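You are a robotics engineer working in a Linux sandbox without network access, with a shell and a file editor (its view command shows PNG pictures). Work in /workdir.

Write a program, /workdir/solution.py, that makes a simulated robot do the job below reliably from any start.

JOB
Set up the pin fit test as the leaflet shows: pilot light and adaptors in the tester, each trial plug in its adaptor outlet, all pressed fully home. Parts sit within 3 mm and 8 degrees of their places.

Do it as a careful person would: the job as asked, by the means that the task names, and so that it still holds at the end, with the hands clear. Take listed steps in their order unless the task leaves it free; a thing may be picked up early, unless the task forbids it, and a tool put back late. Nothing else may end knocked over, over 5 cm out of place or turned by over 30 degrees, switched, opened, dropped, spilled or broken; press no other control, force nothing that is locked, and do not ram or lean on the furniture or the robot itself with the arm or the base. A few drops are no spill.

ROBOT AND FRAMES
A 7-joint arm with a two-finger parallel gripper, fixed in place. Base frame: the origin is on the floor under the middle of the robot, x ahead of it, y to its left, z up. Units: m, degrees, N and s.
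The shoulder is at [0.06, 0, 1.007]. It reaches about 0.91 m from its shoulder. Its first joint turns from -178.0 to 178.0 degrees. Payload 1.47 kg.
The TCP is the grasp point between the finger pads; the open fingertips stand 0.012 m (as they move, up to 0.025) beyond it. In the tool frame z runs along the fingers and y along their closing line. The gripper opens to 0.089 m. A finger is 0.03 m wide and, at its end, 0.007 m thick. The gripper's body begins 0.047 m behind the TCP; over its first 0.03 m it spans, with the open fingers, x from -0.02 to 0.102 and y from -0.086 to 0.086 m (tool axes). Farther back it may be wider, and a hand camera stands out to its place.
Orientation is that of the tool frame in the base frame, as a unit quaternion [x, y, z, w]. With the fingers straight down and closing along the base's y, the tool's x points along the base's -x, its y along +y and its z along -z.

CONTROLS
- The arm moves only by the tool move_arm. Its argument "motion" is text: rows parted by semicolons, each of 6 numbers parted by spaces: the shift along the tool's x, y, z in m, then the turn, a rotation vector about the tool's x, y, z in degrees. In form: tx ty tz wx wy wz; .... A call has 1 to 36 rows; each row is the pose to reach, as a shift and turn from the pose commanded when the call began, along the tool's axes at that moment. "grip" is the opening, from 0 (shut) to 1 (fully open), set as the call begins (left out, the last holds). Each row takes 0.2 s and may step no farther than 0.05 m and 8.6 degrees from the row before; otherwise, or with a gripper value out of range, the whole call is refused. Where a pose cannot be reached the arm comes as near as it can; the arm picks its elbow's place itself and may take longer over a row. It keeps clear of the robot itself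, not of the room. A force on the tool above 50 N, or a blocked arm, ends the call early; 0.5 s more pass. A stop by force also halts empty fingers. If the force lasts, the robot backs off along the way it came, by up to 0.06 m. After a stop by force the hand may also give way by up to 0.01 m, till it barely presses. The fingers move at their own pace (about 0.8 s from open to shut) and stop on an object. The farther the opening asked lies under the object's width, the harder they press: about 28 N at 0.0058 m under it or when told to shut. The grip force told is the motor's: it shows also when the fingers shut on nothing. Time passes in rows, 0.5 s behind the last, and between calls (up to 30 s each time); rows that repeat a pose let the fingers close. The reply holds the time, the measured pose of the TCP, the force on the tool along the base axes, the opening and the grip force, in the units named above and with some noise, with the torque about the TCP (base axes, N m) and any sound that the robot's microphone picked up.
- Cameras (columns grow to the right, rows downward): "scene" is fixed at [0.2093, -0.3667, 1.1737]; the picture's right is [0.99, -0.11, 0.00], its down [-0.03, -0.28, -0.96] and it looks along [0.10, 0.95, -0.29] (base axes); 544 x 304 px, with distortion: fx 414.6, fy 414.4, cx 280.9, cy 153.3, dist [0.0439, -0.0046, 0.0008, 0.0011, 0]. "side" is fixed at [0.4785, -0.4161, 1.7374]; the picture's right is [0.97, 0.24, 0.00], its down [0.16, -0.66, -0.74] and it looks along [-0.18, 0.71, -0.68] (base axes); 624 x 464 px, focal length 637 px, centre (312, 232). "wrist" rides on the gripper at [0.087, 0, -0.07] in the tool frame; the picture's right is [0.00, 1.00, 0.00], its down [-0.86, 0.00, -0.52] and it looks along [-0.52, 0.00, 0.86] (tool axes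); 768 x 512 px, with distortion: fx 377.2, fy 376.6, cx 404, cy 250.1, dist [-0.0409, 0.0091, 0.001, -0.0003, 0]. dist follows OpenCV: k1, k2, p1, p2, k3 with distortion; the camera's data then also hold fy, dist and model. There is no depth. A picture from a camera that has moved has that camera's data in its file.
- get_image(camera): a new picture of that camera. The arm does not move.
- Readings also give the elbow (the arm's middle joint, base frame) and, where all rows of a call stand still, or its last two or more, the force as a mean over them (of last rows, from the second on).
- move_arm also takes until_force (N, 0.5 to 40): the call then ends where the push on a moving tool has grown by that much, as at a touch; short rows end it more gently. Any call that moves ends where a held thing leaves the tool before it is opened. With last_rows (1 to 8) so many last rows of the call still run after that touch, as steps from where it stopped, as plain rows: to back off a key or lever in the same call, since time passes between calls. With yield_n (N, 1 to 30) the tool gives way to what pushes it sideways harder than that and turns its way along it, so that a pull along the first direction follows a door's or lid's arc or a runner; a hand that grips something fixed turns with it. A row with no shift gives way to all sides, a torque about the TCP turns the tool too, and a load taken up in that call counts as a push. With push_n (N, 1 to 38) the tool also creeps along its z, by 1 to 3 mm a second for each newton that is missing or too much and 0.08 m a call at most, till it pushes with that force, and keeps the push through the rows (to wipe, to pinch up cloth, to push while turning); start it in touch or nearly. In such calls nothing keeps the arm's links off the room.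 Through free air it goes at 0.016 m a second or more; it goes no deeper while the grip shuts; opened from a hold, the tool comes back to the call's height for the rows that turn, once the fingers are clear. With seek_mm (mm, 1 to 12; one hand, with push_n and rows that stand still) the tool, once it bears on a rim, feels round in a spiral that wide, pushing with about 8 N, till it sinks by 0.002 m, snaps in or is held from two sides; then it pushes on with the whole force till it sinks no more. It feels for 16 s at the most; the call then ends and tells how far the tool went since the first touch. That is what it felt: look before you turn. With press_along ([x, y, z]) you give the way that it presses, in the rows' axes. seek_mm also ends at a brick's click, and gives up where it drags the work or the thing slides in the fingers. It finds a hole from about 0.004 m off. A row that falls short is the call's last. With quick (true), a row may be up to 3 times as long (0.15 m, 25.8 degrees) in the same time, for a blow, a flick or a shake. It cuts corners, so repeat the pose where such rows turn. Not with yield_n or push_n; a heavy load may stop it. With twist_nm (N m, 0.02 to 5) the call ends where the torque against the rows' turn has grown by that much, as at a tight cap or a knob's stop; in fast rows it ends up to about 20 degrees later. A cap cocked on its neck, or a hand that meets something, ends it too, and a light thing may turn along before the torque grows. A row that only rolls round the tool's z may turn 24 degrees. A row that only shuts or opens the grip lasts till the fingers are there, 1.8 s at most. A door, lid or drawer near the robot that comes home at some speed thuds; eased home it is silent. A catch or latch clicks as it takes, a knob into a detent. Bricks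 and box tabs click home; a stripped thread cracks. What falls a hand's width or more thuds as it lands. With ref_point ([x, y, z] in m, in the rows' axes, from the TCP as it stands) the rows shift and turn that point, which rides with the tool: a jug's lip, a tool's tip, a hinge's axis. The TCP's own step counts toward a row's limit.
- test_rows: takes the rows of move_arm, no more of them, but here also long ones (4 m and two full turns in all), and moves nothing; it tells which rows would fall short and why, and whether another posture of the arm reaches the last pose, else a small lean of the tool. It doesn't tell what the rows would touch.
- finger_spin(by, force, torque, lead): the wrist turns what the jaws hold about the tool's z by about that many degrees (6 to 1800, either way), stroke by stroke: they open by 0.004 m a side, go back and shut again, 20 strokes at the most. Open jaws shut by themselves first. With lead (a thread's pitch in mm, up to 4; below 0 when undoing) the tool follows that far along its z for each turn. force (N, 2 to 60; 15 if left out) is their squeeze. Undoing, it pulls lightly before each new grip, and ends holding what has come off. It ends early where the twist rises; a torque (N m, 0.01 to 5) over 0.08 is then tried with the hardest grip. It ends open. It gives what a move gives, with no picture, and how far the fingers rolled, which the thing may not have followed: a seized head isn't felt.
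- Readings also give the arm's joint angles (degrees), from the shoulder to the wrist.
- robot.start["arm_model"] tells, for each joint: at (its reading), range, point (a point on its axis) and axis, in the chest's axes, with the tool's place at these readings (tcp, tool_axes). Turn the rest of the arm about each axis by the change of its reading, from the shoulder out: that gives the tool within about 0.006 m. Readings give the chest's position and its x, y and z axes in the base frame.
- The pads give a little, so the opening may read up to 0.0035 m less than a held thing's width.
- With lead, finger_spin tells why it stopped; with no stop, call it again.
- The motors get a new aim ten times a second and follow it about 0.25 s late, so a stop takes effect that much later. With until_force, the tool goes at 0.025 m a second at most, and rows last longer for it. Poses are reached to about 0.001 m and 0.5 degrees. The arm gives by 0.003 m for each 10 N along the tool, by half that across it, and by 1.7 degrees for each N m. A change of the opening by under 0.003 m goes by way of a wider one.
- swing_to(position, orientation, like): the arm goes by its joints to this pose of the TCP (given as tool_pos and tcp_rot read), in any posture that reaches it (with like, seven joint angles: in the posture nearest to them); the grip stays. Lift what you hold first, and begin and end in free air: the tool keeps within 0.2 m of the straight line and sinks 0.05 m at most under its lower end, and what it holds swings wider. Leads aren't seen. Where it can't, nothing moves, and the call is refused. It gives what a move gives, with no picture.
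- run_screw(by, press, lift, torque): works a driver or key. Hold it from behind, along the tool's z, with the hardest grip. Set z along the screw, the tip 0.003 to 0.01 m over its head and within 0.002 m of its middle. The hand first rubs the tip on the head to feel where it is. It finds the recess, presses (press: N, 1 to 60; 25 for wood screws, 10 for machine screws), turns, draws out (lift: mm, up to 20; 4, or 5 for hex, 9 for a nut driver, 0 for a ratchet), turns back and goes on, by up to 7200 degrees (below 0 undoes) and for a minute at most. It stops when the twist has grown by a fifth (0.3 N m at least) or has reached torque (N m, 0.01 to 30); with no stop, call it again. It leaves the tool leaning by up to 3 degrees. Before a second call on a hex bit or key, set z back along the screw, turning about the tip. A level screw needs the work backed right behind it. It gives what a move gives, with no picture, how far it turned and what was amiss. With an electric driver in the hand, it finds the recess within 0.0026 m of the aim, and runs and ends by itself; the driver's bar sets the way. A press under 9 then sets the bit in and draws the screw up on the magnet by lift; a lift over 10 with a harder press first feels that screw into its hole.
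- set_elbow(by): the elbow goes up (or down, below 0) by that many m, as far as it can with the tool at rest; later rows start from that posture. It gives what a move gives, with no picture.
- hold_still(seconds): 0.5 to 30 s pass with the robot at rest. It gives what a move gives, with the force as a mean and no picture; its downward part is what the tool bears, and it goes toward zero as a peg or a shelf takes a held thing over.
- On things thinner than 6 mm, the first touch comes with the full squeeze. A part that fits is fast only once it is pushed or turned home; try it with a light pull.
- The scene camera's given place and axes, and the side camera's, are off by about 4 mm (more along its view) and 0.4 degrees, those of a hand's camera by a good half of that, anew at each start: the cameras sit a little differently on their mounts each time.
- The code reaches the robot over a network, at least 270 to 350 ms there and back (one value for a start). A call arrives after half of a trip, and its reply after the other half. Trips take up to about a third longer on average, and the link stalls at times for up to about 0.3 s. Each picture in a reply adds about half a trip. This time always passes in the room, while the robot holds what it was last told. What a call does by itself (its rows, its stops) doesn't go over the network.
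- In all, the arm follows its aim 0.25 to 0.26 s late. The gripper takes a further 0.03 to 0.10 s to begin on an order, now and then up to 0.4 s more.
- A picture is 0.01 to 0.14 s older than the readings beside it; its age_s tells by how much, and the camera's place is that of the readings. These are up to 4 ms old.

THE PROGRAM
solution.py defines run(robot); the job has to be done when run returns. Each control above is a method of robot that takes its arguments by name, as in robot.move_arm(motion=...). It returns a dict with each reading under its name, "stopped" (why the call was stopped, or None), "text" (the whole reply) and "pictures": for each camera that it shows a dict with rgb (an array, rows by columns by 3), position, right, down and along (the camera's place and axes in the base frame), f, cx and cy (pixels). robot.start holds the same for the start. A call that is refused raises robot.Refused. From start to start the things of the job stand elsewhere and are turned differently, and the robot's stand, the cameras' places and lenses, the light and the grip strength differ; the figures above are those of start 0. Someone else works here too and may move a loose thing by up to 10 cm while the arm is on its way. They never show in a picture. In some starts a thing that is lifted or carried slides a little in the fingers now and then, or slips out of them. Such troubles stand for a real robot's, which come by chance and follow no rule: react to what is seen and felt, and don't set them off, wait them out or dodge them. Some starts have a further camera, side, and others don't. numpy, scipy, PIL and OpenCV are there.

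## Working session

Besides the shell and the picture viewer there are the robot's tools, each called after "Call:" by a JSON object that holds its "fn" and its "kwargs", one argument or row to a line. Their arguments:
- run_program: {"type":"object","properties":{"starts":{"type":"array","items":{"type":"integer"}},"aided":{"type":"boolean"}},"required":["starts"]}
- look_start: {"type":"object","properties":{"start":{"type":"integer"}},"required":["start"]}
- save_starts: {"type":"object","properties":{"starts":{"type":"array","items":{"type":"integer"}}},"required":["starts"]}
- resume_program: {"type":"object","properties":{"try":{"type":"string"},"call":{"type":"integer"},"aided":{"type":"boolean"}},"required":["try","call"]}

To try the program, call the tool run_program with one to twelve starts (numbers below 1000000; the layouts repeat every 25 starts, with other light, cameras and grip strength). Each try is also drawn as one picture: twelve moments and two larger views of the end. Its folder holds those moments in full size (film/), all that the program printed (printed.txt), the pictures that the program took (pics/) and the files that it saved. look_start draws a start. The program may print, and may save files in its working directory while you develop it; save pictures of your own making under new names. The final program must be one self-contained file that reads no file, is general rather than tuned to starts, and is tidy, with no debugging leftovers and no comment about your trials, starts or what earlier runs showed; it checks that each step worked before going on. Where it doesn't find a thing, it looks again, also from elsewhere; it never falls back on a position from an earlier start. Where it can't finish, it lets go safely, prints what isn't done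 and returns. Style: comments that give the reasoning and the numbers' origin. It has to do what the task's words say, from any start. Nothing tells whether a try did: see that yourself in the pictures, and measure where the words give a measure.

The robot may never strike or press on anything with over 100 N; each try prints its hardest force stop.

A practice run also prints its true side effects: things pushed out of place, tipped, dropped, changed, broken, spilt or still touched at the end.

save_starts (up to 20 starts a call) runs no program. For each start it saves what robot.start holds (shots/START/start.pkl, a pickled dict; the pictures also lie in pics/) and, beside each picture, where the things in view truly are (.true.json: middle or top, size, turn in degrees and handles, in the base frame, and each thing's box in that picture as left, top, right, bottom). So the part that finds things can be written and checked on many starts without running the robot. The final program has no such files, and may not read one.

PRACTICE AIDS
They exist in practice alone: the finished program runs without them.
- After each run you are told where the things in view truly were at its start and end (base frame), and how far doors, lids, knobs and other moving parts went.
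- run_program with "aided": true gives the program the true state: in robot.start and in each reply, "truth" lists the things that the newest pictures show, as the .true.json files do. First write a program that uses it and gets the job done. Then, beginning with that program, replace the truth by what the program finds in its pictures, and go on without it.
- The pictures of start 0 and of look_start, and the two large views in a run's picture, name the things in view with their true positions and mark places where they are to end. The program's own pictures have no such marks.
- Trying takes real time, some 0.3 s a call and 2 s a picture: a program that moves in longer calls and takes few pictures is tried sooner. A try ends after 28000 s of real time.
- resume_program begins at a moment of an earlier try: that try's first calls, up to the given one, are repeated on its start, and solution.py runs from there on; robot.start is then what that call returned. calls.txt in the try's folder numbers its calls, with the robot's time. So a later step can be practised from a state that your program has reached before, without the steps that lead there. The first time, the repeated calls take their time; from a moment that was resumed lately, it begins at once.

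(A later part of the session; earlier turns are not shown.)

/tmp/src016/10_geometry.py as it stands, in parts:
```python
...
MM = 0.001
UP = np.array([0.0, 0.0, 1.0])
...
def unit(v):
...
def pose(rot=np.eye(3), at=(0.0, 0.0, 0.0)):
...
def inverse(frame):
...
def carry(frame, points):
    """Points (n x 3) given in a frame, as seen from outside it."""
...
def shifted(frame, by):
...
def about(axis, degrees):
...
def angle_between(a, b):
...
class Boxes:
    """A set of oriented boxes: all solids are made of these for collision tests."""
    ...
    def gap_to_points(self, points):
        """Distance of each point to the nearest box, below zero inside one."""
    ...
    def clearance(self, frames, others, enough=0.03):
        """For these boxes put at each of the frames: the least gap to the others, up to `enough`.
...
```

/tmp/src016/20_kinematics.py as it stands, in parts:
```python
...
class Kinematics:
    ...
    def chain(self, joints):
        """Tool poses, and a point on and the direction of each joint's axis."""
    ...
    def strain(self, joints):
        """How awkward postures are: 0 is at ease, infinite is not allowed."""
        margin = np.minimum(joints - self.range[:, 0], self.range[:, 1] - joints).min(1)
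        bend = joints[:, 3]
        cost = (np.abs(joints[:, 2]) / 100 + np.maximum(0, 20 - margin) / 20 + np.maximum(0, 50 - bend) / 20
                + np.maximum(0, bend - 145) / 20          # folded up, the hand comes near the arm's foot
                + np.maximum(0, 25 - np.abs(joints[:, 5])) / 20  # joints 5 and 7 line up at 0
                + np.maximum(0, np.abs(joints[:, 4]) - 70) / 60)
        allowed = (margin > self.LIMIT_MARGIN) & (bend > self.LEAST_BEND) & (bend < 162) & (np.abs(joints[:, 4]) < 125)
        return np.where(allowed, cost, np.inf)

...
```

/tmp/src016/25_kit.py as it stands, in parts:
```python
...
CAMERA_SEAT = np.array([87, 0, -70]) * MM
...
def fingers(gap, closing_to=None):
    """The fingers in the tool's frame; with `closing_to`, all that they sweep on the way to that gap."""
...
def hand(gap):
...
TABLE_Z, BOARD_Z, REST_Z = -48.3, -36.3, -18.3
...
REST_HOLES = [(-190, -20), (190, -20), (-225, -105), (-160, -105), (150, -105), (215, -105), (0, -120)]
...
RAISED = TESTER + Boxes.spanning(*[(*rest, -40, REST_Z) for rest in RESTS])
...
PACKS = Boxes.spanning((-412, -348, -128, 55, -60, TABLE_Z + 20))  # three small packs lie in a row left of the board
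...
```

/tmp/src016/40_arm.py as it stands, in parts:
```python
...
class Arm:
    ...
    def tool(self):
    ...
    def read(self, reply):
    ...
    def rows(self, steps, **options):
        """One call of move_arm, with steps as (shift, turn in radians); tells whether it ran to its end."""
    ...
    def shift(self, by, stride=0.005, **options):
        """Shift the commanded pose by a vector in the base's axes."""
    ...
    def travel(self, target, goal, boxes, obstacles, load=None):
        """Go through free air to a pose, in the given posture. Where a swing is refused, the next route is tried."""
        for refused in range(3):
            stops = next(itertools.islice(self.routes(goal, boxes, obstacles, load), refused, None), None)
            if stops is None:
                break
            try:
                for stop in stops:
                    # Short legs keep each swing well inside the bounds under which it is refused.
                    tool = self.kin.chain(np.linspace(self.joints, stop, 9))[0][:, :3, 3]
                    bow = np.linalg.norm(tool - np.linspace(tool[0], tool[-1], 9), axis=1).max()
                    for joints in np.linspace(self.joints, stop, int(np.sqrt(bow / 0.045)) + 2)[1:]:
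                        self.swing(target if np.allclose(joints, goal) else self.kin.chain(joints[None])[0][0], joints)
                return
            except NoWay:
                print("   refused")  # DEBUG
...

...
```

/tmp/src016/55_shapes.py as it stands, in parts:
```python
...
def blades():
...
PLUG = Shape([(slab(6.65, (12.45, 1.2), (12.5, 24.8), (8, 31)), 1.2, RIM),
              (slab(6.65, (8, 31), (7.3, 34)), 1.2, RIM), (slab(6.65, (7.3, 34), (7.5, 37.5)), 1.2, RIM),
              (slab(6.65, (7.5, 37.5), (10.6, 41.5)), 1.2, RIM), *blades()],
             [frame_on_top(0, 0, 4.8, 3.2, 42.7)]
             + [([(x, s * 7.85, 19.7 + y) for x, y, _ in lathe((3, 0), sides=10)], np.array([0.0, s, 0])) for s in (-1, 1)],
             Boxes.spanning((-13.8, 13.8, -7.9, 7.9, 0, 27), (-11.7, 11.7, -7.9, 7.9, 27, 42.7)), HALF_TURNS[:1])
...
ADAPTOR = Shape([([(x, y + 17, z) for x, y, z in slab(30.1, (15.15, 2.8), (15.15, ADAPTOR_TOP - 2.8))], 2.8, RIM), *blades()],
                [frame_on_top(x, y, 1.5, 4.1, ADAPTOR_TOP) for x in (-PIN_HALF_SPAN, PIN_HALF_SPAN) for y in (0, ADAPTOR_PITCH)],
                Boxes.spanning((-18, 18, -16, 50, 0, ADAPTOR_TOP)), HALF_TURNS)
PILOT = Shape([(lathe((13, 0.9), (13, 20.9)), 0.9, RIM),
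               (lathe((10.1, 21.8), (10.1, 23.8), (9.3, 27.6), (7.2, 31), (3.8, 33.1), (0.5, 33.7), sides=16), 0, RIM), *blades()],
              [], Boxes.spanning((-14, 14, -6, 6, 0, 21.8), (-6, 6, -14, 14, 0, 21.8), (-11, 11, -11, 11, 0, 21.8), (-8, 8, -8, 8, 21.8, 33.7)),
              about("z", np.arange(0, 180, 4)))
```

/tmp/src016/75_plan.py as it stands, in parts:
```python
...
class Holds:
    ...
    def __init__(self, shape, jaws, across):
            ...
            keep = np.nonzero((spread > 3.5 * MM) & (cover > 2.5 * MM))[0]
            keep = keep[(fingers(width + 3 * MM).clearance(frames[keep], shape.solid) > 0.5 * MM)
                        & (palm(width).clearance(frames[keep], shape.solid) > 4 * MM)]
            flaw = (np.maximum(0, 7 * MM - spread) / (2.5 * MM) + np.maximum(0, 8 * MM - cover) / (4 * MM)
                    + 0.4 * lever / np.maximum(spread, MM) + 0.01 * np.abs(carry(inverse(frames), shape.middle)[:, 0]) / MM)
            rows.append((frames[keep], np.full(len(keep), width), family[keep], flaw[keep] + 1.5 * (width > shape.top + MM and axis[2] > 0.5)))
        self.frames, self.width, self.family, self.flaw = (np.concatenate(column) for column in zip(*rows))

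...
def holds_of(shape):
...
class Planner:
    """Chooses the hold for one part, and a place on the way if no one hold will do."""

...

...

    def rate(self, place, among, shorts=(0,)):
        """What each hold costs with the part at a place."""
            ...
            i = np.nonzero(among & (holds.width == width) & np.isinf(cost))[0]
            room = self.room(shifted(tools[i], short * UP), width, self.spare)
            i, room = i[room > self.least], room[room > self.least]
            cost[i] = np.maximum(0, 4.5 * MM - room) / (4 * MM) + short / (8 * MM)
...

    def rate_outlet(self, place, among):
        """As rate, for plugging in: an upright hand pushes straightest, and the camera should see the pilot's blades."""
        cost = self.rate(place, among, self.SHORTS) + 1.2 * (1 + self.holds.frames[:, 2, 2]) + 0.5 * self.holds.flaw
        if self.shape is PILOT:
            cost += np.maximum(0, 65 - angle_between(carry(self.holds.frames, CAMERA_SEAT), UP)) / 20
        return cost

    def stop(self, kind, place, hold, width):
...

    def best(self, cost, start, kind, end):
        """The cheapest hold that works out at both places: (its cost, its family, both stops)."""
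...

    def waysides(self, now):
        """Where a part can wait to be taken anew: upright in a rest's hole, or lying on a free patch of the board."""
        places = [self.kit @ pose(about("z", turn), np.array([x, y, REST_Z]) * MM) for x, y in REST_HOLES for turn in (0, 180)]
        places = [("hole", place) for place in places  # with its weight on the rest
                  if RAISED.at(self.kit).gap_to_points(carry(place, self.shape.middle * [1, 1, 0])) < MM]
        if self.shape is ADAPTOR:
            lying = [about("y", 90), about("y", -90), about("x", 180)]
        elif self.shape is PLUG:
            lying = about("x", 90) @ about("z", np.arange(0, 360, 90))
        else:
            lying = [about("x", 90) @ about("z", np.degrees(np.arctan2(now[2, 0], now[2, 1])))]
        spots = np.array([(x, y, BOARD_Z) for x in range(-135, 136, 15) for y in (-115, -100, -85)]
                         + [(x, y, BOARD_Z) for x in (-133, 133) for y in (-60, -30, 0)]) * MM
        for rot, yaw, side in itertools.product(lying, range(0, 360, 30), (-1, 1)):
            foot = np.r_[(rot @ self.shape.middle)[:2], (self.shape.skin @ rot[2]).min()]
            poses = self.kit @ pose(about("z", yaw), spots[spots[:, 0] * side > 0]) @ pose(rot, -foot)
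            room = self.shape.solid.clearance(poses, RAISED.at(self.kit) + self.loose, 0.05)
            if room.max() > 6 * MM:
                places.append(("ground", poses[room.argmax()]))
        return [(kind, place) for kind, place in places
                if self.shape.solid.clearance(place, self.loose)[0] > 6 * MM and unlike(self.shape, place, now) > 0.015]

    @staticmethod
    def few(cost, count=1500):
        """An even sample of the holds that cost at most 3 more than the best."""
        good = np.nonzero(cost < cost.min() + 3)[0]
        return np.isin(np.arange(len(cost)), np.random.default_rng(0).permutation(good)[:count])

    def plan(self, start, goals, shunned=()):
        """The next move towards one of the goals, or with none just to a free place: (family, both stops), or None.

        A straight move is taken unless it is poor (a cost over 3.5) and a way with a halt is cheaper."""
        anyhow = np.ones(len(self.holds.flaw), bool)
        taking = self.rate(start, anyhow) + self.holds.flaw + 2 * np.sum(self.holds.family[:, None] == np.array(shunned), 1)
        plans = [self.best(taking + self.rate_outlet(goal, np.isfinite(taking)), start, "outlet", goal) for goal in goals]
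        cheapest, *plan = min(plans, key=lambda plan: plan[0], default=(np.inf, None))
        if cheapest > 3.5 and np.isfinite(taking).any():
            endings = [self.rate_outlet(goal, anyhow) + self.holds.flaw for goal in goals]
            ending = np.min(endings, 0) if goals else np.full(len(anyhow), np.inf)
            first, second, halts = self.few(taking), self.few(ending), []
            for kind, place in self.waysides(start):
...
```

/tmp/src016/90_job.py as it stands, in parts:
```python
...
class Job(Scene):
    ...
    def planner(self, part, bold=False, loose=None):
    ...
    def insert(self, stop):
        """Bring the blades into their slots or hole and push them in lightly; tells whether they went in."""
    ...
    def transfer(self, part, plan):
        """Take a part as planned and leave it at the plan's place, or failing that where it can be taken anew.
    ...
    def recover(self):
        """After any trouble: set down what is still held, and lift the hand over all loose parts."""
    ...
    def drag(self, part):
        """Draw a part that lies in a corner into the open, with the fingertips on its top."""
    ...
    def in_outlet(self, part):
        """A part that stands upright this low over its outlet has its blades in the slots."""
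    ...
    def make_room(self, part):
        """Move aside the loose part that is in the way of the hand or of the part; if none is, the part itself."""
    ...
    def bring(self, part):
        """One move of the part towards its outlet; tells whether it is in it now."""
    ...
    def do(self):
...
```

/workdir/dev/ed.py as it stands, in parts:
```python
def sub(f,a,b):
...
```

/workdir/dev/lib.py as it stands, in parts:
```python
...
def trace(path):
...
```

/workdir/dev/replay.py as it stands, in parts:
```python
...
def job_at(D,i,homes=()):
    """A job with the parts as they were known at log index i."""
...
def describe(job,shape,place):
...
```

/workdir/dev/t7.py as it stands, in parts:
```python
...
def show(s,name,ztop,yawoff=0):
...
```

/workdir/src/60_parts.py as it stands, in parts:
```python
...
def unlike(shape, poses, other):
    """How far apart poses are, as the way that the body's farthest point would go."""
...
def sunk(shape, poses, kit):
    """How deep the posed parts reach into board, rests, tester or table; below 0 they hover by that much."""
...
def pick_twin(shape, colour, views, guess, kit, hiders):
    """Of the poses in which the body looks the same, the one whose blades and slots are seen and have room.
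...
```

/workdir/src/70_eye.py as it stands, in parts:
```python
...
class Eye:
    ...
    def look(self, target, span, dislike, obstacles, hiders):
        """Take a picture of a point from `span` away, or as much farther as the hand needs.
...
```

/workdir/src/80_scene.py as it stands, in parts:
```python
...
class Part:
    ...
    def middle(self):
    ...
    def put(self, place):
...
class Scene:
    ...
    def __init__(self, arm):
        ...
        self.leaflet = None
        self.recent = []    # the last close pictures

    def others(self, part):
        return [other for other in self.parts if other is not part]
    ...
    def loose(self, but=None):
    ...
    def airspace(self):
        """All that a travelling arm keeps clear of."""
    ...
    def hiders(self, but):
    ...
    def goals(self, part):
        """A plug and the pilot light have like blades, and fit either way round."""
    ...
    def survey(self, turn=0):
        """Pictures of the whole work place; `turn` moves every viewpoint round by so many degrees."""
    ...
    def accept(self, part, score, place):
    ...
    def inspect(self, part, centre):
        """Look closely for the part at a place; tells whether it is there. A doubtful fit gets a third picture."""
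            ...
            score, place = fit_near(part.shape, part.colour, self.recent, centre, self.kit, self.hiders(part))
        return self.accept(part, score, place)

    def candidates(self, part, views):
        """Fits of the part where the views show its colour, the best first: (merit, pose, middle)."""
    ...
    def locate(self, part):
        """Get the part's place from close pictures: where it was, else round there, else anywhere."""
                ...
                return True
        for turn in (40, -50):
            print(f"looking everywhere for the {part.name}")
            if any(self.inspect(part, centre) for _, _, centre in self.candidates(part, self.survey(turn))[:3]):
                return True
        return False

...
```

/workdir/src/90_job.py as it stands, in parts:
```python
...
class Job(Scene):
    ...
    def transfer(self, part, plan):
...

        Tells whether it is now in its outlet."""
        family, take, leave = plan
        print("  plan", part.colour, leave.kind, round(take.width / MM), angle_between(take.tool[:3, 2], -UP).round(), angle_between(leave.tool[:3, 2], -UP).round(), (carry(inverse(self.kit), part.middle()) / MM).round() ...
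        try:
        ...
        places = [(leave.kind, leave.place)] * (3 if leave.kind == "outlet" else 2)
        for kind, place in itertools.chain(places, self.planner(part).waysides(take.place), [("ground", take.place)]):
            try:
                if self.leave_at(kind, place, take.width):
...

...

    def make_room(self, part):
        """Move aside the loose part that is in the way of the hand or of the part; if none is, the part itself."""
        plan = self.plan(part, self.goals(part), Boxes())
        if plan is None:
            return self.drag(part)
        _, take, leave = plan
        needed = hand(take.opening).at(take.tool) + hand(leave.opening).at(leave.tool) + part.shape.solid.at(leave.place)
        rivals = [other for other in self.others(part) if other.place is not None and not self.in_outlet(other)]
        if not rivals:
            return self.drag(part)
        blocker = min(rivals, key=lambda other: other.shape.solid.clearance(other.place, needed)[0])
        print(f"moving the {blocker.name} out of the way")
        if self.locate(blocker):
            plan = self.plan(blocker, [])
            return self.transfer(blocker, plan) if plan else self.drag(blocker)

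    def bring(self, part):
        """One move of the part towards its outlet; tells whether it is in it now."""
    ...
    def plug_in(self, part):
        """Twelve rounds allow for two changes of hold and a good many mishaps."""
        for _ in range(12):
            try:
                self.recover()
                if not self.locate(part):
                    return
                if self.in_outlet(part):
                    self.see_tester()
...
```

```bash
cd /workdir; cp -r src /tmp/src_before_plan; head -20 src/10_geometry.py; cat dev/ed.py; python - <<'EOF'
exec(open('/workdir/dev/ed.py').read())
s=open('/workdir/src/75_plan.py').read()
a=s.index("    def best(self, cost, start, kind, end):")
new='''    def waysides(self, now):
        """Where a part can wait to be taken anew: lying on a free patch of the board, or upright in a rest's hole."""
        if self.shape is ADAPTOR:
            lying = [about("y", 90), about("y", -90), about("x", 180)]
        elif self.shape is PLUG:
            lying = about("x", 90) @ about("z", np.arange(0, 360, 90))
        else:
            lying = [about("x", 90) @ about("z", np.degrees(np.arctan2(now[2, 0], now[2, 1])))]
        # The strip in front of the tester, and the gap between the tester and an adaptor's rest.
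        patches = [(x, y) for x in range(15, 136, 15) for y in (-115, -100, -85)], [(133, y) for y in (-60, -30, 0)]
        places = []
        for patch, side, rot, yaw in itertools.product(patches, (-1, 1), lying, range(0, 360, 30)):
            foot = np.r_[(rot @ self.shape.middle)[:2], (self.shape.skin @ rot[2]).min()]
            poses = self.kit @ pose(about("z", yaw), np.array([(side * x, y, BOARD_Z) for x, y in patch]) * MM) @ pose(rot, -foot)
            room = self.shape.solid.clearance(poses, RAISED.at(self.kit) + self.loose, 0.05)
            if room.max() > 6 * MM:
                places.append(("ground", poses[room.argmax()]))
        for (x, y), turn in itertools.product(REST_HOLES, (0, 180)):
            place = self.kit @ pose(about("z", turn), np.array([x, y, REST_Z]) * MM)
            if RAISED.at(self.kit).gap_to_points(carry(place, self.shape.middle * [1, 1, 0])) < MM:  # its weight is on the rest
                places.append(("hole", place))
        return [(kind, place) for kind, place in places
                if self.shape.solid.clearance(place, self.loose)[0] > 6 * MM and unlike(self.shape, place, now) > 0.015]

    @staticmethod
    def few(cost, count=1200):
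        """An even sample of the holds that cost at most 3 more than the best."""
        good = np.nonzero(cost < cost.min() + 3)[0]
        return np.isin(np.arange(len(cost)), np.random.default_rng(0).permutation(good)[:count])

    def toll(self, kind):
        """What it costs to leave the part at a place, by hold: a leaning hand enters a hole badly, and a lying pilot light rolls."""
        lean = 1 + self.holds.frames[:, 2, 2]
        return {"outlet": 0 * lean, "hole": 1.5 + 0.6 * lean, "ground": 1.5 + 0 * lean + (self.shape is PILOT)}[kind]

    def cheapest_way(self, places, costs, ends):
        """Up to three moves from the first place to one of the ends: (their cost, the first hold's family, their stops).

        `costs` are by place and hold, and only hopes: each way is worked out in full, and what fails is struck off."""
        used = np.nonzero(np.isfinite(costs).sum(0) > 1)[0]
        holds, costs, tolls = self.holds, np.array(costs)[:, used], np.array([self.toll(kind)[used] for kind, _ in places])
        tolls[0], failed = np.inf, set()

        @functools.cache
        def worked_out(at, i, taking):
            stop = self.stop("ground" if taking else places[at][0], places[at][1], holds.frames[used[i]], holds.width[used[i]])
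            if stop is None:
                # Two failures speak against the whole family.
                family = holds.family[used[i]]
                costs[at, holds.family[used] == family if (at, family) in failed else i] = np.inf
                failed.add((at, family))
            return stop

        for _ in range(150 if len(used) else 0):
            rest, choices = np.where(ends, 0, np.inf), []  # what is still to pay from each place
            for _ in range(3):
                onward = costs + tolls + rest[:, None]
                total = costs + holds.flaw[used] + onward.min(0)
                choices.insert(0, (total.argmin(1), onward.argmin(0)))
                rest = np.where(ends, 0, total.min(1))
            if np.isinf(rest[0]):
                break
            at, visits = 0, []
            for best_hold, best_place in choices:
                if not ends[at]:
                    visits += [(at, best_hold[at], True), (best_place[best_hold[at]], best_hold[at], False)]
                    at = visits[-1][0]
            if all(worked_out(*visit) for visit in visits):
                return rest[0], holds.family[used[visits[0][1]]], [worked_out(*visit) for visit in visits]
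        return np.inf, None, None

    def plan(self, start, goals, shunned=()):
        """The way to one of the goals, or with none just to a free place: (the first hold's family, the stops), or None.

        A straight move is taken unless it is poor (a cost over 3.5) and a way with halts is cheaper."""
        flaw, anyhow = self.holds.flaw, np.ones(len(self.holds.flaw), bool)
        taking = self.rate(start, anyhow) + 2 * np.sum(self.holds.family[:, None] == np.array(shunned), 1)
        places, ends = [("ground", start)] + [("outlet", goal) for goal in goals], [False] + [True] * len(goals)
        ways = [self.cheapest_way(places, [taking] + [self.rate_outlet(goal, np.isfinite(taking)) for goal in goals], ends)]
        if ways[0][0] > 3.5 and np.isfinite(taking).any():
            costs, halts = [taking] + [self.rate_outlet(goal, anyhow) for goal in goals], self.waysides(start)
            sample = np.any([self.few(cost + flaw) for cost in costs] + [self.few(flaw) & bool(goals)], 0)
            # A part lands about 1.5 mm off the place where it is left.
            costs += [self.rate(place, sample, margin=1.5 * MM) for _, place in halts]
            ways.append(self.cheapest_way(places + halts, costs, ends + [not goals] * len(halts)))
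        cost, *way = min(ways, key=lambda way: way[0])
        return way if np.isfinite(cost) else None


'''
s=s[:a]+new
open('/workdir/src/75_plan.py','w').write(s)
sub('75_plan.py','def rate(self, place, among, shorts=(0,)):','def rate(self, place, among, shorts=(0,), margin=0.0):')
sub('75_plan.py','room = self.room(shifted(tools[i], short * UP), width, self.spare)\n','room = self.room(shifted(tools[i], short * UP), width, self.spare) - margin\n')
sub('75_plan.py','''        """As rate, for plugging in: an upright hand pushes straightest, and the camera should see the pilot's blades."""
        cost = self.rate(place, among, self.SHORTS) + 1.2 * (1 + self.holds.frames[:, 2, 2]) + 0.5 * self.holds.flaw
        if self.shape is PILOT:
            cost += np.maximum(0, 65 - angle_between(carry(self.holds.frames, CAMERA_SEAT), UP)) / 20
        return cost
''','''        """As rate, for plugging in. An upright hand pushes straightest.

        The camera should see the pilot light's blades, and a plug's side: from its top, a plug's tilt doesn't show."""
        cost = self.rate(place, among, self.SHORTS) + 1.2 * (1 + self.holds.frames[:, 2, 2]) + 0.5 * self.holds.flaw
        slant = angle_between(carry(self.holds.frames, CAMERA_SEAT) - self.shape.middle * (self.shape is PLUG), UP)
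        return cost + np.maximum(0, {PILOT: 65, PLUG: 32, ADAPTOR: 0}[self.shape] - slant) / 20
''')
sub('75_plan.py','"""Chooses the hold for one part, and a place on the way if no one hold will do."""','"""Chooses the hold for one part, and halts on the way if no one hold will do."""')
EOF
cat > dev/t36.py <<'EOF'
exec(open('/workdir/dev/replay.py').read())
run,name,homes=sys.argv[1],sys.argv[2],sys.argv[3].split(',')
D=trace('/workdir/runs/'+run); L=D['log']
I=[i for i,l in enumerate(L) if l['tag']=='fit' and l['name']==name and l['ok']]
for i in I[1:int(sys.argv[4])]:
    job,P=job_at(D,i,homes); part=P[name]; pl=job.planner(part); goals=job.goals(part); start=part.place
    t=time.time()
    cw=pl.cheapest_way; seen=[]
    def spy(*a):
        t0=time.time(); r=cw(*a); seen.append((len(a[0]),round(float(r[0]),2),round(time.time()-t0,1))); return r
    pl.cheapest_way=spy
    plan=pl.plan(start,goals)
    print(i,round(L[i]['score'],2),*describe(job,part.shape,start),seen,round(time.time()-t,1))
    if plan:
        for take,leave in zip(plan[1][::2],plan[1][1::2]):
            print('      ->',leave.kind,round(take.width/MM),angle_between(take.tool[:3,2],-UP).round(),angle_between(leave.tool[:3,2],-UP).round(),*describe(job,part.shape,leave.place))
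EOF
export OMP_NUM_THREADS=1 OPENBLAS_NUM_THREADS=1; python dev/t36.py 016_start23 "black adaptor" orange,white 9
```

```text
import contextlib
import dataclasses
import functools
import itertools

import cv2
import numpy as np
from scipy import ndimage
from scipy.spatial import ConvexHull
from scipy.spatial.transform import Rotation

MM = 0.001
UP = np.array([0.0, 0.0, 1.0])


# ---------------------------------------------------------------- geometry
# A pose is a 4 x 4 matrix. Most helpers also take stacks of them.

def unit(v):
    v = np.asarray(v, float)
def sub(f,a,b):
    s=open('/workdir/src/'+f).read(); assert s.count(a)==1,(f,a,s.count(a)); open('/workdir/src/'+f,'w').write(s.replace(a,b))
262 0.5 [279, 13, -23] z [0.65, 0.75, -0.15] y [-0.73, 0.67, 0.16] [(2, inf, 0.0), (46, 3.88, 0.4)] 20.0
      -> ground 27 19.0 7.0 [-75, -115, -19] z [-0.87, -0.5, 0.0] y [0.5, -0.87, 0.0]
      -> hole 66 60.0 30.0 [190, -3, -5] z [0.0, 0.0, 1.0] y [-0.0, 1.0, 0.0]
      -> outlet 66 0.0 0.0 [66, -1, 13] z [0.0, 0.0, 1.0] y [-0.0, 1.0, 0.0]
279 0.48 [279, 13, -24] z [0.64, 0.75, -0.16] y [-0.73, 0.66, 0.17] [(2, inf, 0.0), (46, 3.88, 0.6)] 20.8
      -> ground 27 20.0 7.0 [-75, -115, -19] z [-0.87, -0.5, 0.0] y [0.5, -0.87, 0.0]
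      -> hole 66 60.0 30.0 [190, -3, -5] z [0.0, 0.0, 1.0] y [-0.0, 1.0, 0.0]
      -> outlet 66 0.0 0.0 [66, -1, 13] z [0.0, 0.0, 1.0] y [-0.0, 1.0, 0.0]
349 0.45 [-74, -100, -18] z [0.51, 0.86, -0.02] y [-0.86, 0.51, -0.0] [(2, inf, 0.0), (44, 3.88, 0.4)] 21.6
      -> ground 27 8.0 8.0 [-75, -115, -19] z [-0.87, -0.5, 0.0] y [0.5, -0.87, 0.0]
      -> hole 66 60.0 30.0 [190, -3, -5] z [0.0, 0.0, 1.0] y [-0.0, 1.0, 0.0]
      -> outlet 66 0.0 0.0 [66, -1, 13] z [0.0, 0.0, 1.0] y [-0.0, 1.0, 0.0]
430 0.44 [-75, -115, -18] z [0.01, 1.0, -0.01] y [-1.0, 0.01, -0.01] [(2, inf, 0.0), (36, 3.88, 0.4)] 18.2
      -> ground 27 8.0 8.0 [-75, -115, -19] z [-0.87, -0.5, 0.0] y [0.5, -0.87, 0.0]
      -> hole 66 60.0 30.0 [190, -3, -5] z [0.0, 0.0, 1.0] y [-0.0, 1.0, 0.0]
      -> outlet 66 0.0 0.0 [66, -1, 13] z [0.0, 0.0, 1.0] y [-0.0, 1.0, 0.0]
495 0.44 [-75, -101, -18] z [0.51, 0.86, 0.0] y [-0.86, 0.51, -0.01] [(2, inf, 0.0), (42, 3.88, 0.5)] 23.6
      -> ground 27 8.0 8.0 [-75, -115, -19] z [-0.87, -0.5, 0.0] y [0.5, -0.87, 0.0]
      -> hole 66 60.0 30.0 [190, -3, -5] z [0.0, 0.0, 1.0] y [-0.0, 1.0, 0.0]
      -> outlet 66 0.0 0.0 [66, -1, 13] z [0.0, 0.0, 1.0] y [-0.0, 1.0, 0.0]
558 0.41 [-75, -115, -18] z [0.0, 1.0, 0.0] y [-1.0, 0.0, -0.01] [(2, inf, 0.0), (36, 3.88, 0.4)] 15.3
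      -> ground 27 8.0 8.0 [-75, -115, -19] z [-0.87, -0.5, 0.0] y [0.5, -0.87, 0.0]
      -> hole 66 60.0 30.0 [190, -3, -5] z [0.0, 0.0, 1.0] y [-0.0, 1.0, 0.0]
      -> outlet 66 0.0 0.0 [66, -1, 13] z [0.0, 0.0, 1.0] y [-0.0, 1.0, 0.0]
621 0.45 [-74, -99, -18] z [0.49, 0.87, -0.02] y [-0.87, 0.49, -0.0] [(2, inf, 0.0), (44, 3.88, 0.4)] 17.3
      -> ground 27 8.0 8.0 [-75, -115, -19] z [-0.87, -0.5, 0.0] y [0.5, -0.87, 0.0]
      -> hole 66 60.0 30.0 [190, -3, -5] z [0.0, 0.0, 1.0] y [-0.0, 1.0, 0.0]
      -> outlet 66 0.0 0.0 [66, -1, 13] z [0.0, 0.0, 1.0] y [-0.0, 1.0, 0.0]
645 0.44 [-74, -99, -18] z [0.5, 0.87, -0.03] y [-0.87, 0.5, -0.0] [(2, inf, 0.0), (44, 3.88, 0.6)] 23.7
      -> ground 27 8.0 8.0 [-75, -115, -19] z [-0.87, -0.5, 0.0] y [0.5, -0.87, 0.0]
      -> hole 66 60.0 30.0 [190, -3, -5] z [0.0, 0.0, 1.0] y [-0.0, 1.0, 0.0]
      -> outlet 66 0.0 0.0 [66, -1, 13] z [0.0, 0.0, 1.0] y [-0.0, 1.0, 0.0]
```

```bash
cd /workdir; export OMP_NUM_THREADS=1 OPENBLAS_NUM_THREADS=1; python dev/t36.py 016_start19 "pilot light" none 8
cat > dev/t50.py <<'EOF'
# closed loop of the planner on random lying poses
exec(open('/workdir/dev/replay.py').read())
rng=np.random.default_rng(int(sys.argv[1]))
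runs=sorted(glob.glob('/workdir/runs/01[56]_start*'))
order=['orange','white','black','blue','green','yellow','red']
for n in range(int(sys.argv[2])):
    run=runs[rng.integers(len(runs))]; D=trace(run); L=D['log']
    I=[i for i,l in enumerate(L) if l['tag']=='fit' and l['ok']]
    k=rng.choice([0,0,1,1,2,2,3,4,5,6])
    job,P=job_at(D,I[6],order[:k]); part=job.parts[k]
    if any(p.place is None for p in job.parts): continue
    shape=part.shape; home=carry(inverse(job.kit),part.middle())
    for _ in range(1000):
        if shape is ADAPTOR: rot=[about('y',90),about('y',-90),about('x',180),about('x',-17.5)][rng.integers(4)]
        elif shape is PLUG: rot=about('x',90*rng.choice([-1,1]))
        else: rot=about('x',90)@about('z',rng.uniform(0,180))
        xy=home[:2]+rng.uniform(-0.08,0.08,2)
        if xy[0]>0.28 or xy[1]<-0.18 or xy[1]>0.03: continue
        z=BOARD_Z if abs(xy[0])<0.26 and xy[1]>-0.155 else TABLE_Z
        foot=np.r_[(rot@shape.middle)[:2],(shape.skin@rot[2]).min()]
        place=job.kit@pose(about('z',rng.uniform(0,360)),np.r_[xy,z*MM])@pose(rot,-foot)
        if sunk(shape,place[None],job.kit)[0]<0.5*MM and shape.solid.clearance(place,job.loose(part)+job.leaflet+PACKS.at(job.kit))[0]>0: break
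    print(run[-11:],part.colour,*describe(job,shape,place),flush=True)
    for move in range(6):
        part.put(place); t=time.time()
        plan=job.plan(part,job.goals(part))
        if plan is None:
            print('      none; without loose:',job.plan(part,job.goals(part),Boxes()) is not None,'free:',job.plan(part,[]) is not None); break
        take,leave=plan[1][:2]
        print('      ->',[s.kind for s in plan[1][1::2]],round(take.width/MM),angle_between(take.tool[:3,2],-UP).round(),angle_between(leave.tool[:3,2],-UP).round(),describe(job,shape,leave.place)[0],round(time.time()-t),'s',flush=True)
        if leave.kind=='outlet': break
        m=carry(leave.place,shape.middle); s=1 if leave.kind=='ground' else 0.4
        place=pose(at=m+np.r_[rng.normal(0,1.0*MM*s,2),0])@pose(about('z',rng.normal(0,2*s)))@shifted(leave.place,-m)
EOF
timeout 420 python dev/t50.py 1 30
```

```text
68 0.48 [-108, -120, -4] z [-0.01, -0.02, 1.0] y [0.91, -0.4, 0.0] [(3, 1.8, 0.1)] 2.8
      -> outlet 28 28.0 30.0 [0, -18, 17] z [0.0, 0.0, 1.0] y [-0.0, 1.0, 0.0]
122 0.46 [-123, -140, -22] z [1.0, 0.09, -0.0] y [0.04, -0.47, 0.88] [(3, inf, 0.1), (47, inf, 0.2)] 10.1
191 0.45 [-135, 0, -22] z [0.02, 1.0, 0.03] y [0.67, -0.03, 0.74] [(3, inf, 0.0), (46, inf, 0.0)] 11.3
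271 0.42 [-125, -29, -22] z [0.01, -1.0, -0.02] y [-0.21, -0.02, 0.98] [(3, inf, 0.0), (47, 9.76, 0.3)] 9.8
      -> ground 49 3.0 3.0 [-90, -115, -22] z [0.5, -0.87, 0.0] y [-0.18, -0.1, 0.98]
      -> outlet 28 61.0 30.0 [0, -18, 17] z [0.0, 0.0, 1.0] y [-0.0, -1.0, -0.0]
338 0.46 [-90, -103, -22] z [1.0, -0.01, -0.01] y [-0.01, -0.61, -0.79] [(3, inf, 0.0), (45, inf, 0.0)] 8.6
406 0.45 [-138, -31, -22] z [-0.08, 1.0, -0.02] y [0.78, 0.05, -0.63] [(3, inf, 0.0), (46, inf, 0.0)] 10.1
473 0.49 [-108, -116, -22] z [-0.49, 0.87, 0.01] y [0.8, 0.46, -0.39] [(3, inf, 0.0), (48, inf, 0.0)] 10.0
/015_start8 black [216, -150, -23] z [0.0, 0.0, -1.0] y [0.98, 0.21, 0.0]
      -> ['ground', 'outlet'] 66 30.0 60.0 [75, -115, -19] 22 s
      -> ['outlet'] 66 22.0 67.0 [66, -1, 13] 1 s
015_start11 red [61, -146, -28] z [0.94, 0.33, 0.0] y [-0.0, -0.0, 1.0]
      -> ['outlet'] 27 15.0 75.0 [66, -18, 48] 4 s
015_start13 black [79, -82, -19] z [-0.21, -0.98, 0.0] y [-0.98, 0.21, -0.0]
      -> ['outlet'] 66 60.0 30.0 [66, -1, 13] 1 s
/015_start3 white [59, -88, -19] z [0.41, -0.91, 0.0] y [-0.91, -0.41, 0.0]
      -> ['outlet'] 66 37.0 52.0 [-66, -1, 13] 2 s
016_start18 yellow [-105, -71, -28] z [-1.0, -0.02, 0.0] y [0.0, 0.0, 1.0]
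      -> ['ground', 'outlet'] 58 0.0 0.0 [-75, -115, -28] 42 s
      -> ['outlet'] 27 68.0 23.0 [-66, -18, 48] 2 s
015_start10 black [257, 25, -13] z [-0.27, 0.13, 0.95] y [-0.86, 0.42, -0.3]
      -> ['outlet'] 36 3.0 15.0 [66, -1, 13] 2 s
015_start11 orange [25, -71, -22] z [-0.92, -0.38, 0.0] y [-0.19, 0.46, -0.87]
      none; without loose: False free: False
016_start19 orange [-111, -138, -22] z [-0.66, 0.75, 0.0] y [0.44, 0.38, 0.81]
      none; without loose: False free: True
016_start32 red [-244, 10, -28] z [0.62, 0.79, 0.0] y [-0.0, -0.0, 1.0]
      -> ['outlet'] 27 7.0 83.0 [66, -18, 48] 39 s
/015_start8 orange [94, -138, -22] z [-0.98, 0.21, 0.0] y [0.21, 0.96, -0.17]
      -> ['outlet'] 28 61.0 30.0 [0, -18, 17] 8 s
015_start13 black [127, 16, -19] z [-0.97, -0.24, 0.0] y [0.24, -0.97, 0.0]
      -> ['ground', 'outlet'] 27 8.0 8.0 [-75, -115, -19] 16 s
      -> ['outlet'] 66 45.0 45.0 [66, -1, 13] 2 s
015_start12 black [125, -40, -19] z [-0.99, -0.16, 0.0] y [0.16, -0.99, 0.0]
      -> ['ground', 'outlet'] 66 8.0 8.0 [-90, -115, -19] 14 s
      -> ['outlet'] 66 60.0 30.0 [66, -1, 13] 1 s
015_start10 black [128, -74, -19] z [-0.06, 1.0, 0.0] y [1.0, 0.06, 0.0]
      -> ['outlet'] 66 15.0 75.0 [66, -1, 13] 1 s
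/015_start6 yellow [106, -88, -28] z [-0.15, -0.99, 0.0] y [-0.0, -0.0, -1.0]
      -> ['ground', 'outlet'] 58 0.0 0.0 [-75, -115, -28] 35 s
      -> ['outlet'] 27 8.0 83.0 [-66, -18, 48] 1 s
016_start17 yellow [76, -86, -28] z [0.63, 0.78, 0.0] y [0.0, 0.0, -1.0]
      -> ['ground', 'outlet'] 27 0.0 0.0 [75, -115, -28] 43 s
      -> ['outlet'] 27 23.0 68.0 [-66, -18, 48] 1 s
015_start10 orange [98, -106, -22] z [0.85, -0.52, 0.0] y [-0.48, -0.78, -0.4]
      none; without loose: True free: True
016_start18 yellow [-62, -179, -40] z [-0.98, 0.19, 0.0] y [0.0, -0.0, 1.0]
      -> ['ground', 'outlet'] 27 0.0 0.0 [-75, -115, -28] 38 s
      -> ['outlet'] 27 68.0 23.0 [-66, -18, 48] 1 s
/015_start8 black [244, -146, -19] z [-0.14, 0.99, 0.0] y [0.99, 0.14, -0.0]
      -> ['outlet'] 66 52.0 37.0 [66, -1, 13] 1 s
016_start23 blue [-57, -97, -28] z [-0.27, -0.96, 0.0] y [0.0, 0.0, 1.0]
      -> ['outlet'] 27 75.0 15.0 [-66, 16, 48] 1 s
016_start18 orange [-168, -171, -34] z [-1.0, -0.0, 0.0] y [-0.0, 0.7, -0.72]
      none; without loose: False free: True
016_start17 green [99, -104, -28] z [-0.15, 0.99, 0.0] y [-0.0, 0.0, -1.0]
```

```bash
cd /workdir; export OMP_NUM_THREADS=1 OPENBLAS_NUM_THREADS=1; cat > dev/t51.py <<'EOF'
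exec(open('/workdir/dev/replay.py').read())
run=sys.argv[1]
D=trace('/workdir/runs/'+run); L=D['log']
I=[i for i,l in enumerate(L) if l['tag']=='fit' and l['ok']]
job,P=job_at(D,I[6],[]); part=job.parts[0]
print((job.kit[:3,3]).round(2),np.degrees(np.arctan2(job.kit[1,0],job.kit[0,0])).round())
pl=job.planner(part); H=pl.holds; anyhow=np.ones(len(H.flaw),bool); print(len(anyhow))
lean=angle_between(H.frames[:,:3,2],-UP).round(1); jaw=H.family//1000
def table(cost,title):
    print(title)
    leans=np.arange(0,91,7.5)
    print('     ',' '.join('%4.0f'%l for l in leans))
    for j in range(12):
        print('%4d '%(j*15),' '.join('%4.1f'%np.min(np.r_[(cost+H.flaw)[(jaw==j)&(np.abs(lean-l)<1)],np.inf]) for l in leans))
goals=job.goals(part)
table(np.min([pl.rate_outlet(g,anyhow) for g in goals],0),'outlet')
now=job.kit@pose(about('x',90),(0,-0.1,-0.022))
W=pl.waysides(now)
table(np.min([pl.rate(p,anyhow) for k,p in W if k=='hole'],0),'holes')
for m in (0,1.5):
    table(np.min([pl.rate(p,anyhow,margin=m*MM) for k,p in W[::2] if k=='ground'],0),'ground %g'%m)
EOF
python dev/t51.py 016_start19
```

```text
[0.49 0.44 0.8 ] -45.0
9412
outlet
         0    8   15   22   30   38   45   52   60   68   75   82   90
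   0   2.5  2.4  2.1  2.3  2.3  2.9  2.1  2.8  4.7  4.5  4.3  4.4  inf
  15   inf  inf  inf  inf  inf  inf  inf  inf  inf  inf  inf  inf  inf
  30   inf  inf  inf  inf  inf  inf  inf  inf  inf  inf  inf  inf  inf
  45   inf  inf  inf  inf  inf  inf  inf  inf  inf  inf  inf  inf  inf
  60   inf  inf  inf  inf  inf  inf  inf  inf  inf  inf  inf  inf  inf
  75   inf  inf  inf  inf  inf  inf  inf  inf  inf  inf  inf  inf  inf
  90   2.5  2.3  2.1  1.8  1.8  1.9  2.0  2.0  4.2  4.6  4.3  inf  inf
 105   inf  inf  inf  inf  inf  inf  inf  inf  inf  inf  inf  inf  inf
 120   inf  inf  inf  inf  inf  inf  inf  inf  inf  inf  inf  inf  inf
 135   inf  inf  inf  inf  inf  inf  inf  inf  inf  inf  inf  inf  inf
 150   inf  inf  inf  inf  inf  inf  inf  inf  inf  inf  inf  inf  inf
 165   inf  inf  inf  inf  inf  inf  inf  inf  inf  inf  inf  inf  inf
holes
         0    8   15   22   30   38   45   52   60   68   75   82   90
   0   1.0  1.1  1.0  1.1  1.1  1.1  1.5  1.5  1.4  1.5  inf  inf  inf
  15   inf  inf  inf  inf  inf  inf  inf  inf  inf  inf  inf  inf  inf
  30   inf  inf  inf  inf  inf  inf  inf  inf  inf  inf  inf  inf  inf
  45   inf  inf  inf  inf  inf  inf  inf  inf  inf  inf  inf  inf  inf
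  60   inf  inf  inf  inf  inf  inf  inf  inf  inf  inf  inf  inf  inf
  75   inf  inf  inf  inf  inf  inf  inf  inf  inf  inf  inf  inf  inf
  90   1.0  1.0  1.1  1.1  1.1  1.2  1.2  1.2  1.1  1.1  1.0  1.8  inf
 105   inf  inf  inf  inf  inf  inf  inf  inf  inf  inf  inf  inf  inf
 120   inf  inf  inf  inf  inf  inf  inf  inf  inf  inf  inf  inf  inf
 135   inf  inf  inf  inf  inf  inf  inf  inf  inf  inf  inf  inf  inf
 150   inf  inf  inf  inf  inf  inf  inf  inf  inf  inf  inf  inf  inf
 165   inf  inf  inf  inf  inf  inf  inf  inf  inf  inf  inf  inf  inf
ground 0
         0    8   15   22   30   38   45   52   60   68   75   82   90
   0   inf  inf  inf  inf  2.2  1.8  1.1  1.0  0.6  0.6  0.3  0.3  0.2
  15   inf  inf  inf  inf  inf  inf  inf  inf  inf  inf  inf  inf  inf
  30   inf  inf  inf  inf  inf  inf  inf  inf  inf  inf  inf  inf  inf
  45   inf  inf  inf  inf  inf  inf  inf  inf  inf  inf  inf  inf  inf
  60   inf  inf  inf  inf  inf  inf  inf  inf  inf  inf  inf  inf  inf
  75   inf  inf  inf  inf  inf  inf  inf  inf  inf  inf  inf  inf  inf
  90   inf  inf  inf  inf  inf  inf  inf  inf  inf  inf  inf  inf  inf
 105   inf  inf  inf  inf  inf  inf  inf  inf  inf  inf  inf  inf  inf
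 120   inf  inf  inf  inf  inf  inf  inf  inf  inf  inf  inf  inf  inf
 135   inf  inf  inf  inf  inf  inf  inf  inf  inf  inf  inf  inf  inf
 150   inf  inf  inf  inf  inf  inf  inf  inf  inf  inf  inf  inf  inf
 165   inf  inf  inf  inf  inf  inf  inf  inf  inf  inf  inf  inf  inf
ground 1.5
         0    8   15   22   30   38   45   52   60   68   75   82   90
   0   inf  inf  inf  inf  inf  2.1  1.4  1.3  1.0  0.8  0.5  0.3  0.2
  15   inf  inf  inf  inf  inf  inf  inf  inf  inf  inf  inf  inf  inf
  30   inf  inf  inf  inf  inf  inf  inf  inf  inf  inf  inf  inf  inf
  45   inf  inf  inf  inf  inf  inf  inf  inf  inf  inf  inf  inf  inf
  60   inf  inf  inf  inf  inf  inf  inf  inf  inf  inf  inf  inf  inf
  75   inf  inf  inf  inf  inf  inf  inf  inf  inf  inf  inf  inf  inf
  90   inf  inf  inf  inf  inf  inf  inf  inf  inf  inf  inf  inf  inf
 105   inf  inf  inf  inf  inf  inf  inf  inf  inf  inf  inf  inf  inf
 120   inf  inf  inf  inf  inf  inf  inf  inf  inf  inf  inf  inf  inf
 135   inf  inf  inf  inf  inf  inf  inf  inf  inf  inf  inf  inf  inf
 150   inf  inf  inf  inf  inf  inf  inf  inf  inf  inf  inf  inf  inf
 165   inf  inf  inf  inf  inf  inf  inf  inf  inf  inf  inf  inf  inf
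```

```bash
cd /workdir; export OMP_NUM_THREADS=1 OPENBLAS_NUM_THREADS=1; python - <<'EOF'
exec(open('/workdir/dev/ed.py').read())
sub('75_plan.py','''            keep = keep[(fingers(width + 3 * MM).clearance(frames[keep], shape.solid) > 0.5 * MM)
''','''            # The boxes round the pilot light's body stand out from it by up to 1.7 mm.
            keep = keep[(fingers(width + 4 * MM).clearance(frames[keep], shape.solid) > 0)
''')
sub('75_plan.py','''            rows.append((frames[keep], np.full(len(keep), width), family[keep], flaw[keep] + 1.5 * (width > shape.top + MM and axis[2] > 0.5)))
''','''            # A hold on the blades' tips is a last resort; one square to the blades shows them best.
            flaw += 1.5 * (width > shape.top + MM and axis[2] > 0.5) + 0.5 * (np.abs(axis).max() < 0.99)
            rows.append((frames[keep], np.full(len(keep), width), family[keep], flaw[keep]))
''')
EOF
python - <<'EOF'
exec(open('/workdir/dev/lib.py').read())
for s in (PLUG,ADAPTOR,PILOT):
    t=time.time(); h=holds_of(s); print(len(h.flaw),np.unique(h.family//1000,return_counts=True)[1],round(time.time()-t,1))
EOF
cd /tmp/src_before_plan; python - <<'EOF'
import glob,time
for f in sorted(glob.glob('/tmp/src_before_plan/*.py')): exec(open(f).read())
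for s in (PLUG,ADAPTOR,PILOT):
    t=time.time(); h=holds_of(s); print(len(h.flaw),np.unique(h.family//1000,return_counts=True)[1],round(time.time()-t,1))
EOF
cd /workdir; python dev/t36.py 016_start19 "pilot light" none 8
```

```text
22454 [8020 9358 5076] 1.7
22172 [8972 8788 4412] 2.7
45076 [3622 3602 3574 3578 3548 3530 3514 3530 3548 3578 3574 3602 2276] 4.7
22454 [8020 9358 5076] 1.7
22124 [8972 8788 4364] 2.8
9412 [3622 3514 2276] 4.9
68 0.48 [-108, -120, -4] z [-0.01, -0.02, 1.0] y [0.91, -0.4, 0.0] [(3, 1.8, 0.1)] 9.0
      -> outlet 28 28.0 30.0 [0, -18, 17] z [0.0, 0.0, 1.0] y [-0.0, 1.0, 0.0]
122 0.46 [-123, -140, -22] z [1.0, 0.09, -0.0] y [0.04, -0.47, 0.88] [(3, 5.02, 0.1), (47, 4.94, 0.2)] 24.3
      -> outlet 28 68.0 23.0 [0, -18, 17] z [0.0, 0.0, 1.0] y [-0.0, -1.0, -0.0]
191 0.45 [-135, 0, -22] z [0.02, 1.0, 0.03] y [0.67, -0.03, 0.74] [(3, inf, 0.0), (46, 8.97, 0.3)] 26.4
      -> ground 49 13.0 12.0 [-90, -115, -22] z [-0.87, 0.5, 0.0] y [0.34, 0.58, 0.74]
      -> outlet 28 53.0 38.0 [0, -18, 17] z [0.0, 0.0, 1.0] y [-0.0, -1.0, -0.0]
271 0.42 [-125, -29, -22] z [0.01, -1.0, -0.02] y [-0.21, -0.02, 0.98] [(3, inf, 0.0), (47, 10.64, 0.2)] 27.9
      -> ground 49 3.0 3.0 [-90, -115, -22] z [0.87, -0.5, 0.0] y [-0.1, -0.18, 0.98]
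      -> outlet 28 68.0 23.0 [0, -18, 17] z [0.0, 0.0, 1.0] y [-0.0, -1.0, -0.0]
338 0.46 [-90, -103, -22] z [1.0, -0.01, -0.01] y [-0.01, -0.61, -0.79] [(3, inf, 0.0), (45, 11.31, 0.3)] 24.6
      -> ground 28 10.0 11.0 [-105, -115, -23] z [0.0, 1.0, 0.0] y [0.61, 0.0, -0.79]
      -> hole 28 11.0 83.0 [215, -105, -1] z [0.0, 0.0, 1.0] y [-0.0, 1.0, 0.0]
      -> outlet 28 30.0 30.0 [0, -18, 17] z [0.0, 0.0, 1.0] y [-0.0, 1.0, 0.0]
406 0.45 [-138, -31, -22] z [-0.08, 1.0, -0.02] y [0.78, 0.05, -0.63] [(3, inf, 0.0), (46, 10.46, 0.4)] 32.5
      -> ground 49 6.0 6.0 [-90, -115, -22] z [0.87, -0.5, 0.0] y [-0.39, -0.67, -0.63]
      -> outlet 28 68.0 22.0 [0, -18, 17] z [0.0, 0.0, 1.0] y [-0.0, 1.0, 0.0]
473 0.49 [-108, -116, -22] z [-0.49, 0.87, 0.01] y [0.8, 0.46, -0.39] [(3, 6.74, 0.1), (48, 6.74, 0.2)] 35.2
      -> outlet 28 23.0 67.0 [0, -18, 17] z [0.0, 0.0, 1.0] y [-0.0, 1.0, 0.0]
```

```bash
cd /workdir; export OMP_NUM_THREADS=1 OPENBLAS_NUM_THREADS=1; python - <<'EOF'
exec(open('/workdir/dev/ed.py').read())
sub('90_job.py','''        family, take, leave = plan
''','''        family, (take, leave, *_) = plan
''')
sub('90_job.py','''        for kind, place in itertools.chain(places, self.planner(part).waysides(take.place), [("ground", take.place)]):
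''','''        # Laying a part down forgives a wrong idea of the hold; only the pilot light, which rolls, is better off in a hole.
        waysides = self.planner(part).waysides(take.place)[::-1 if part.shape is PILOT else 1]
        for kind, place in places + waysides + [("ground", take.place)]:
''')
s=open('/workdir/src/90_job.py').read()
a=s.index("    def make_room(self, part):"); b=s.index("    def bring(self, part):")
s=s[:a]+'''    def make_room(self, part):
        """Move aside the loose part that is in the way of the hand or of the part; if none is, the part itself."""
        plan, blocker = self.plan(part, self.goals(part), Boxes()), part
        rivals = [other for other in self.others(part) if other.place is not None and not self.in_outlet(other)]
        if plan and rivals:
            needed = sum((hand(stop.opening).at(stop.tool) + part.shape.solid.at(stop.place) for stop in plan[1]), Boxes())
            blocker = min(rivals, key=lambda other: other.shape.solid.clearance(other.place, needed)[0])
            print(f"moving the {blocker.name} out of the way")
            if not self.locate(blocker):
                return
        plan = self.plan(blocker, [])
        if plan:
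            self.transfer(blocker, plan)
        else:
            self.drag(blocker)

'''+s[b:]
open('/workdir/src/90_job.py','w').write(s)
sub('90_job.py','''        """Twelve rounds allow for two changes of hold and a good many mishaps."""
        for _ in range(12):
            try:
                self.recover()
                if not self.locate(part):
                    return
''','''        """Twenty rounds allow for two changes of hold and a good many mishaps."""
        for _ in range(20):
            try:
                self.recover()
                if not (self.locate(part) or self.locate(part)):
                    return
''')
sub('80_scene.py','''        for turn in (40, -50):
            print(f"looking everywhere for the {part.name}")
            if any(self.inspect(part, centre) for _, _, centre in self.candidates(part, self.survey(turn))[:3]):
''','''        for turn in itertools.islice(self.survey_turns, 2):
            print(f"looking everywhere for the {part.name}")
            if any(self.inspect(part, centre) for _, _, centre in self.candidates(part, self.survey(turn))[:3]):
''')
sub('80_scene.py','''        self.recent = []    # the last close pictures
''','''        self.recent = []    # the last close pictures
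        self.survey_turns = itertools.cycle((40, -50, 90, -20, 140, -100))  # each search is made from new viewpoints
''')
sub('80_scene.py','''        return self.accept(part, score, place)

    def candidates''','''        if part.shape is ADAPTOR and score > 0.2:
            place = self.find_blades(part, place)
        return self.accept(part, score, place)

    def find_blades(self, part, place):
        """Only its blades tell an adaptor's two ends apart. If under 15 pixels of edge decide that, look from their side."""
        def dislike(sides):
            return 8 * np.maximum(sides @ place[:3, 2], 0) + 3 * np.abs(sides @ place[:3, 1]) + 3 * np.maximum(sides @ last, 0)

        views, centre, last = list(self.recent), carry(place, part.shape.middle), np.zeros(3)
        for looks in range(3):
            place, lead = pick_twin(part.shape, part.colour, views, place, self.kit, self.hiders(part))
            print("   twin lead", round(float(lead), 1))  # DEBUG
            view = self.eye.look(centre, 0.175, dislike, self.airspace(), self.hiders(part)) if lead < 15 and looks < 2 else None
            if view is None:
                break
            views.append(view)
            last = unit(view.eye - centre)
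        return place

    def candidates''')
sub('20_kinematics.py','np.maximum(0, 50 - bend) / 20\n','np.maximum(0, 52 - bend) / 10\n')
sub('40_arm.py','''        for refused in range(3):
''','''        if self.joints[3] < self.kin.LEAST_BEND - 4:  # swings are refused from a straight arm
            self.shift(0.015 * unit(self.kin.shoulder - self.kin.chain(self.joints[None])[1][0, 5]))
        for refused in range(3):
''')
EOF
grep -n "0.2) \* sight" src/60_parts.py; cat dev/bench.py; ls dev/cases | sed 's/_[0-9a-z]*\.pkl//' | sort | uniq -c | head -20; cat dev/t42.py
```

```text
264:    score = ((share - 0.2) * sight).sum(1) - 8 * np.maximum(sunk(shape, poses, kit) / MM - 2, 0)
exec(open('/workdir/dev/replay.py').read())
def case(f):
    c=pickle.load(open(f,'rb'))
    e=Eye.__new__(Eye); e.seat=c['seat']; e.slip=c['slip']; e.gain=WHITE/c['white']; c['eye']=e
    c['views']=[e.view_of(dict(l['pic'],rgb=cv2.imdecode(l['pic']['rgb'],1)),l['gap']) for l in c.get('pics') or [c['pic']]]
    c['part']=PARTS[c['name']]
    c['hiders']=RAISED.at(c['kit'])+LEAFLET.at(c['kit']@pose(at=(0.015,0,0)))+sum((PARTS[k].shape.body.at(v) for k,v in c.get('others',{}).items()),Boxes())
    return c
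def cases(pattern): return (case(f) for f in sorted(glob.glob('/workdir/dev/cases/'+pattern)))
      1 fit_black_013_start0
      1 fit_black_013_start2
      1 fit_black_013_start4
      2 fit_black_013_start7
      1 fit_black_014_start15
      1 fit_black_014_start5
      1 fit_black_014_start9
      1 fit_black_015_start1
      1 fit_black_015_start10
      1 fit_black_015_start11
      2 fit_black_015_start12
      1 fit_black_015_start13
      4 fit_black_015_start14
      3 fit_black_015_start16
      1 fit_black_015_start3
      1 fit_black_015_start6
      1 fit_black_015_start8
      2 fit_black_016_start17
      1 fit_black_016_start18
      1 fit_black_016_start19
exec(open('/workdir/dev/bench.py').read())
if len(sys.argv)>2: exec(open(sys.argv[2]).read())
rng=np.random.default_rng(1); good=[];bad=[];false=[]; t=time.time(); n=0
for c in cases(sys.argv[1]):
    p=c['part']; n+=1
    centre=carry(c['place'],p.shape.middle)+unit(rng.normal(size=3))*float(os.environ.get("OFF",7))*MM*c['ok']
    score,P=fit_near(p.shape,p.colour,c['views'][-2:] if p.shape is not PILOT else c['views'],centre,c['kit'],c['hiders'])
    if P is None: continue
    off=unlike(p.shape,P,c['place'])/MM
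    tag='%s/%d:%.2f'%(c['run'].replace('_start','s'),c['i'],score)
    if not c['ok']: false.append(tag)
    elif off<3: good.append((score,tag))
    else: bad.append(tag+'(%.0f)'%off)
good.sort()
print('good',len(good),'median %.2f'%np.median([g[0] for g in good]),'lowest',[g[1] for g in good[:7]]); print('bad',bad); print('false',false); print('%.1f s each'%((time.time()-t)/n))
```

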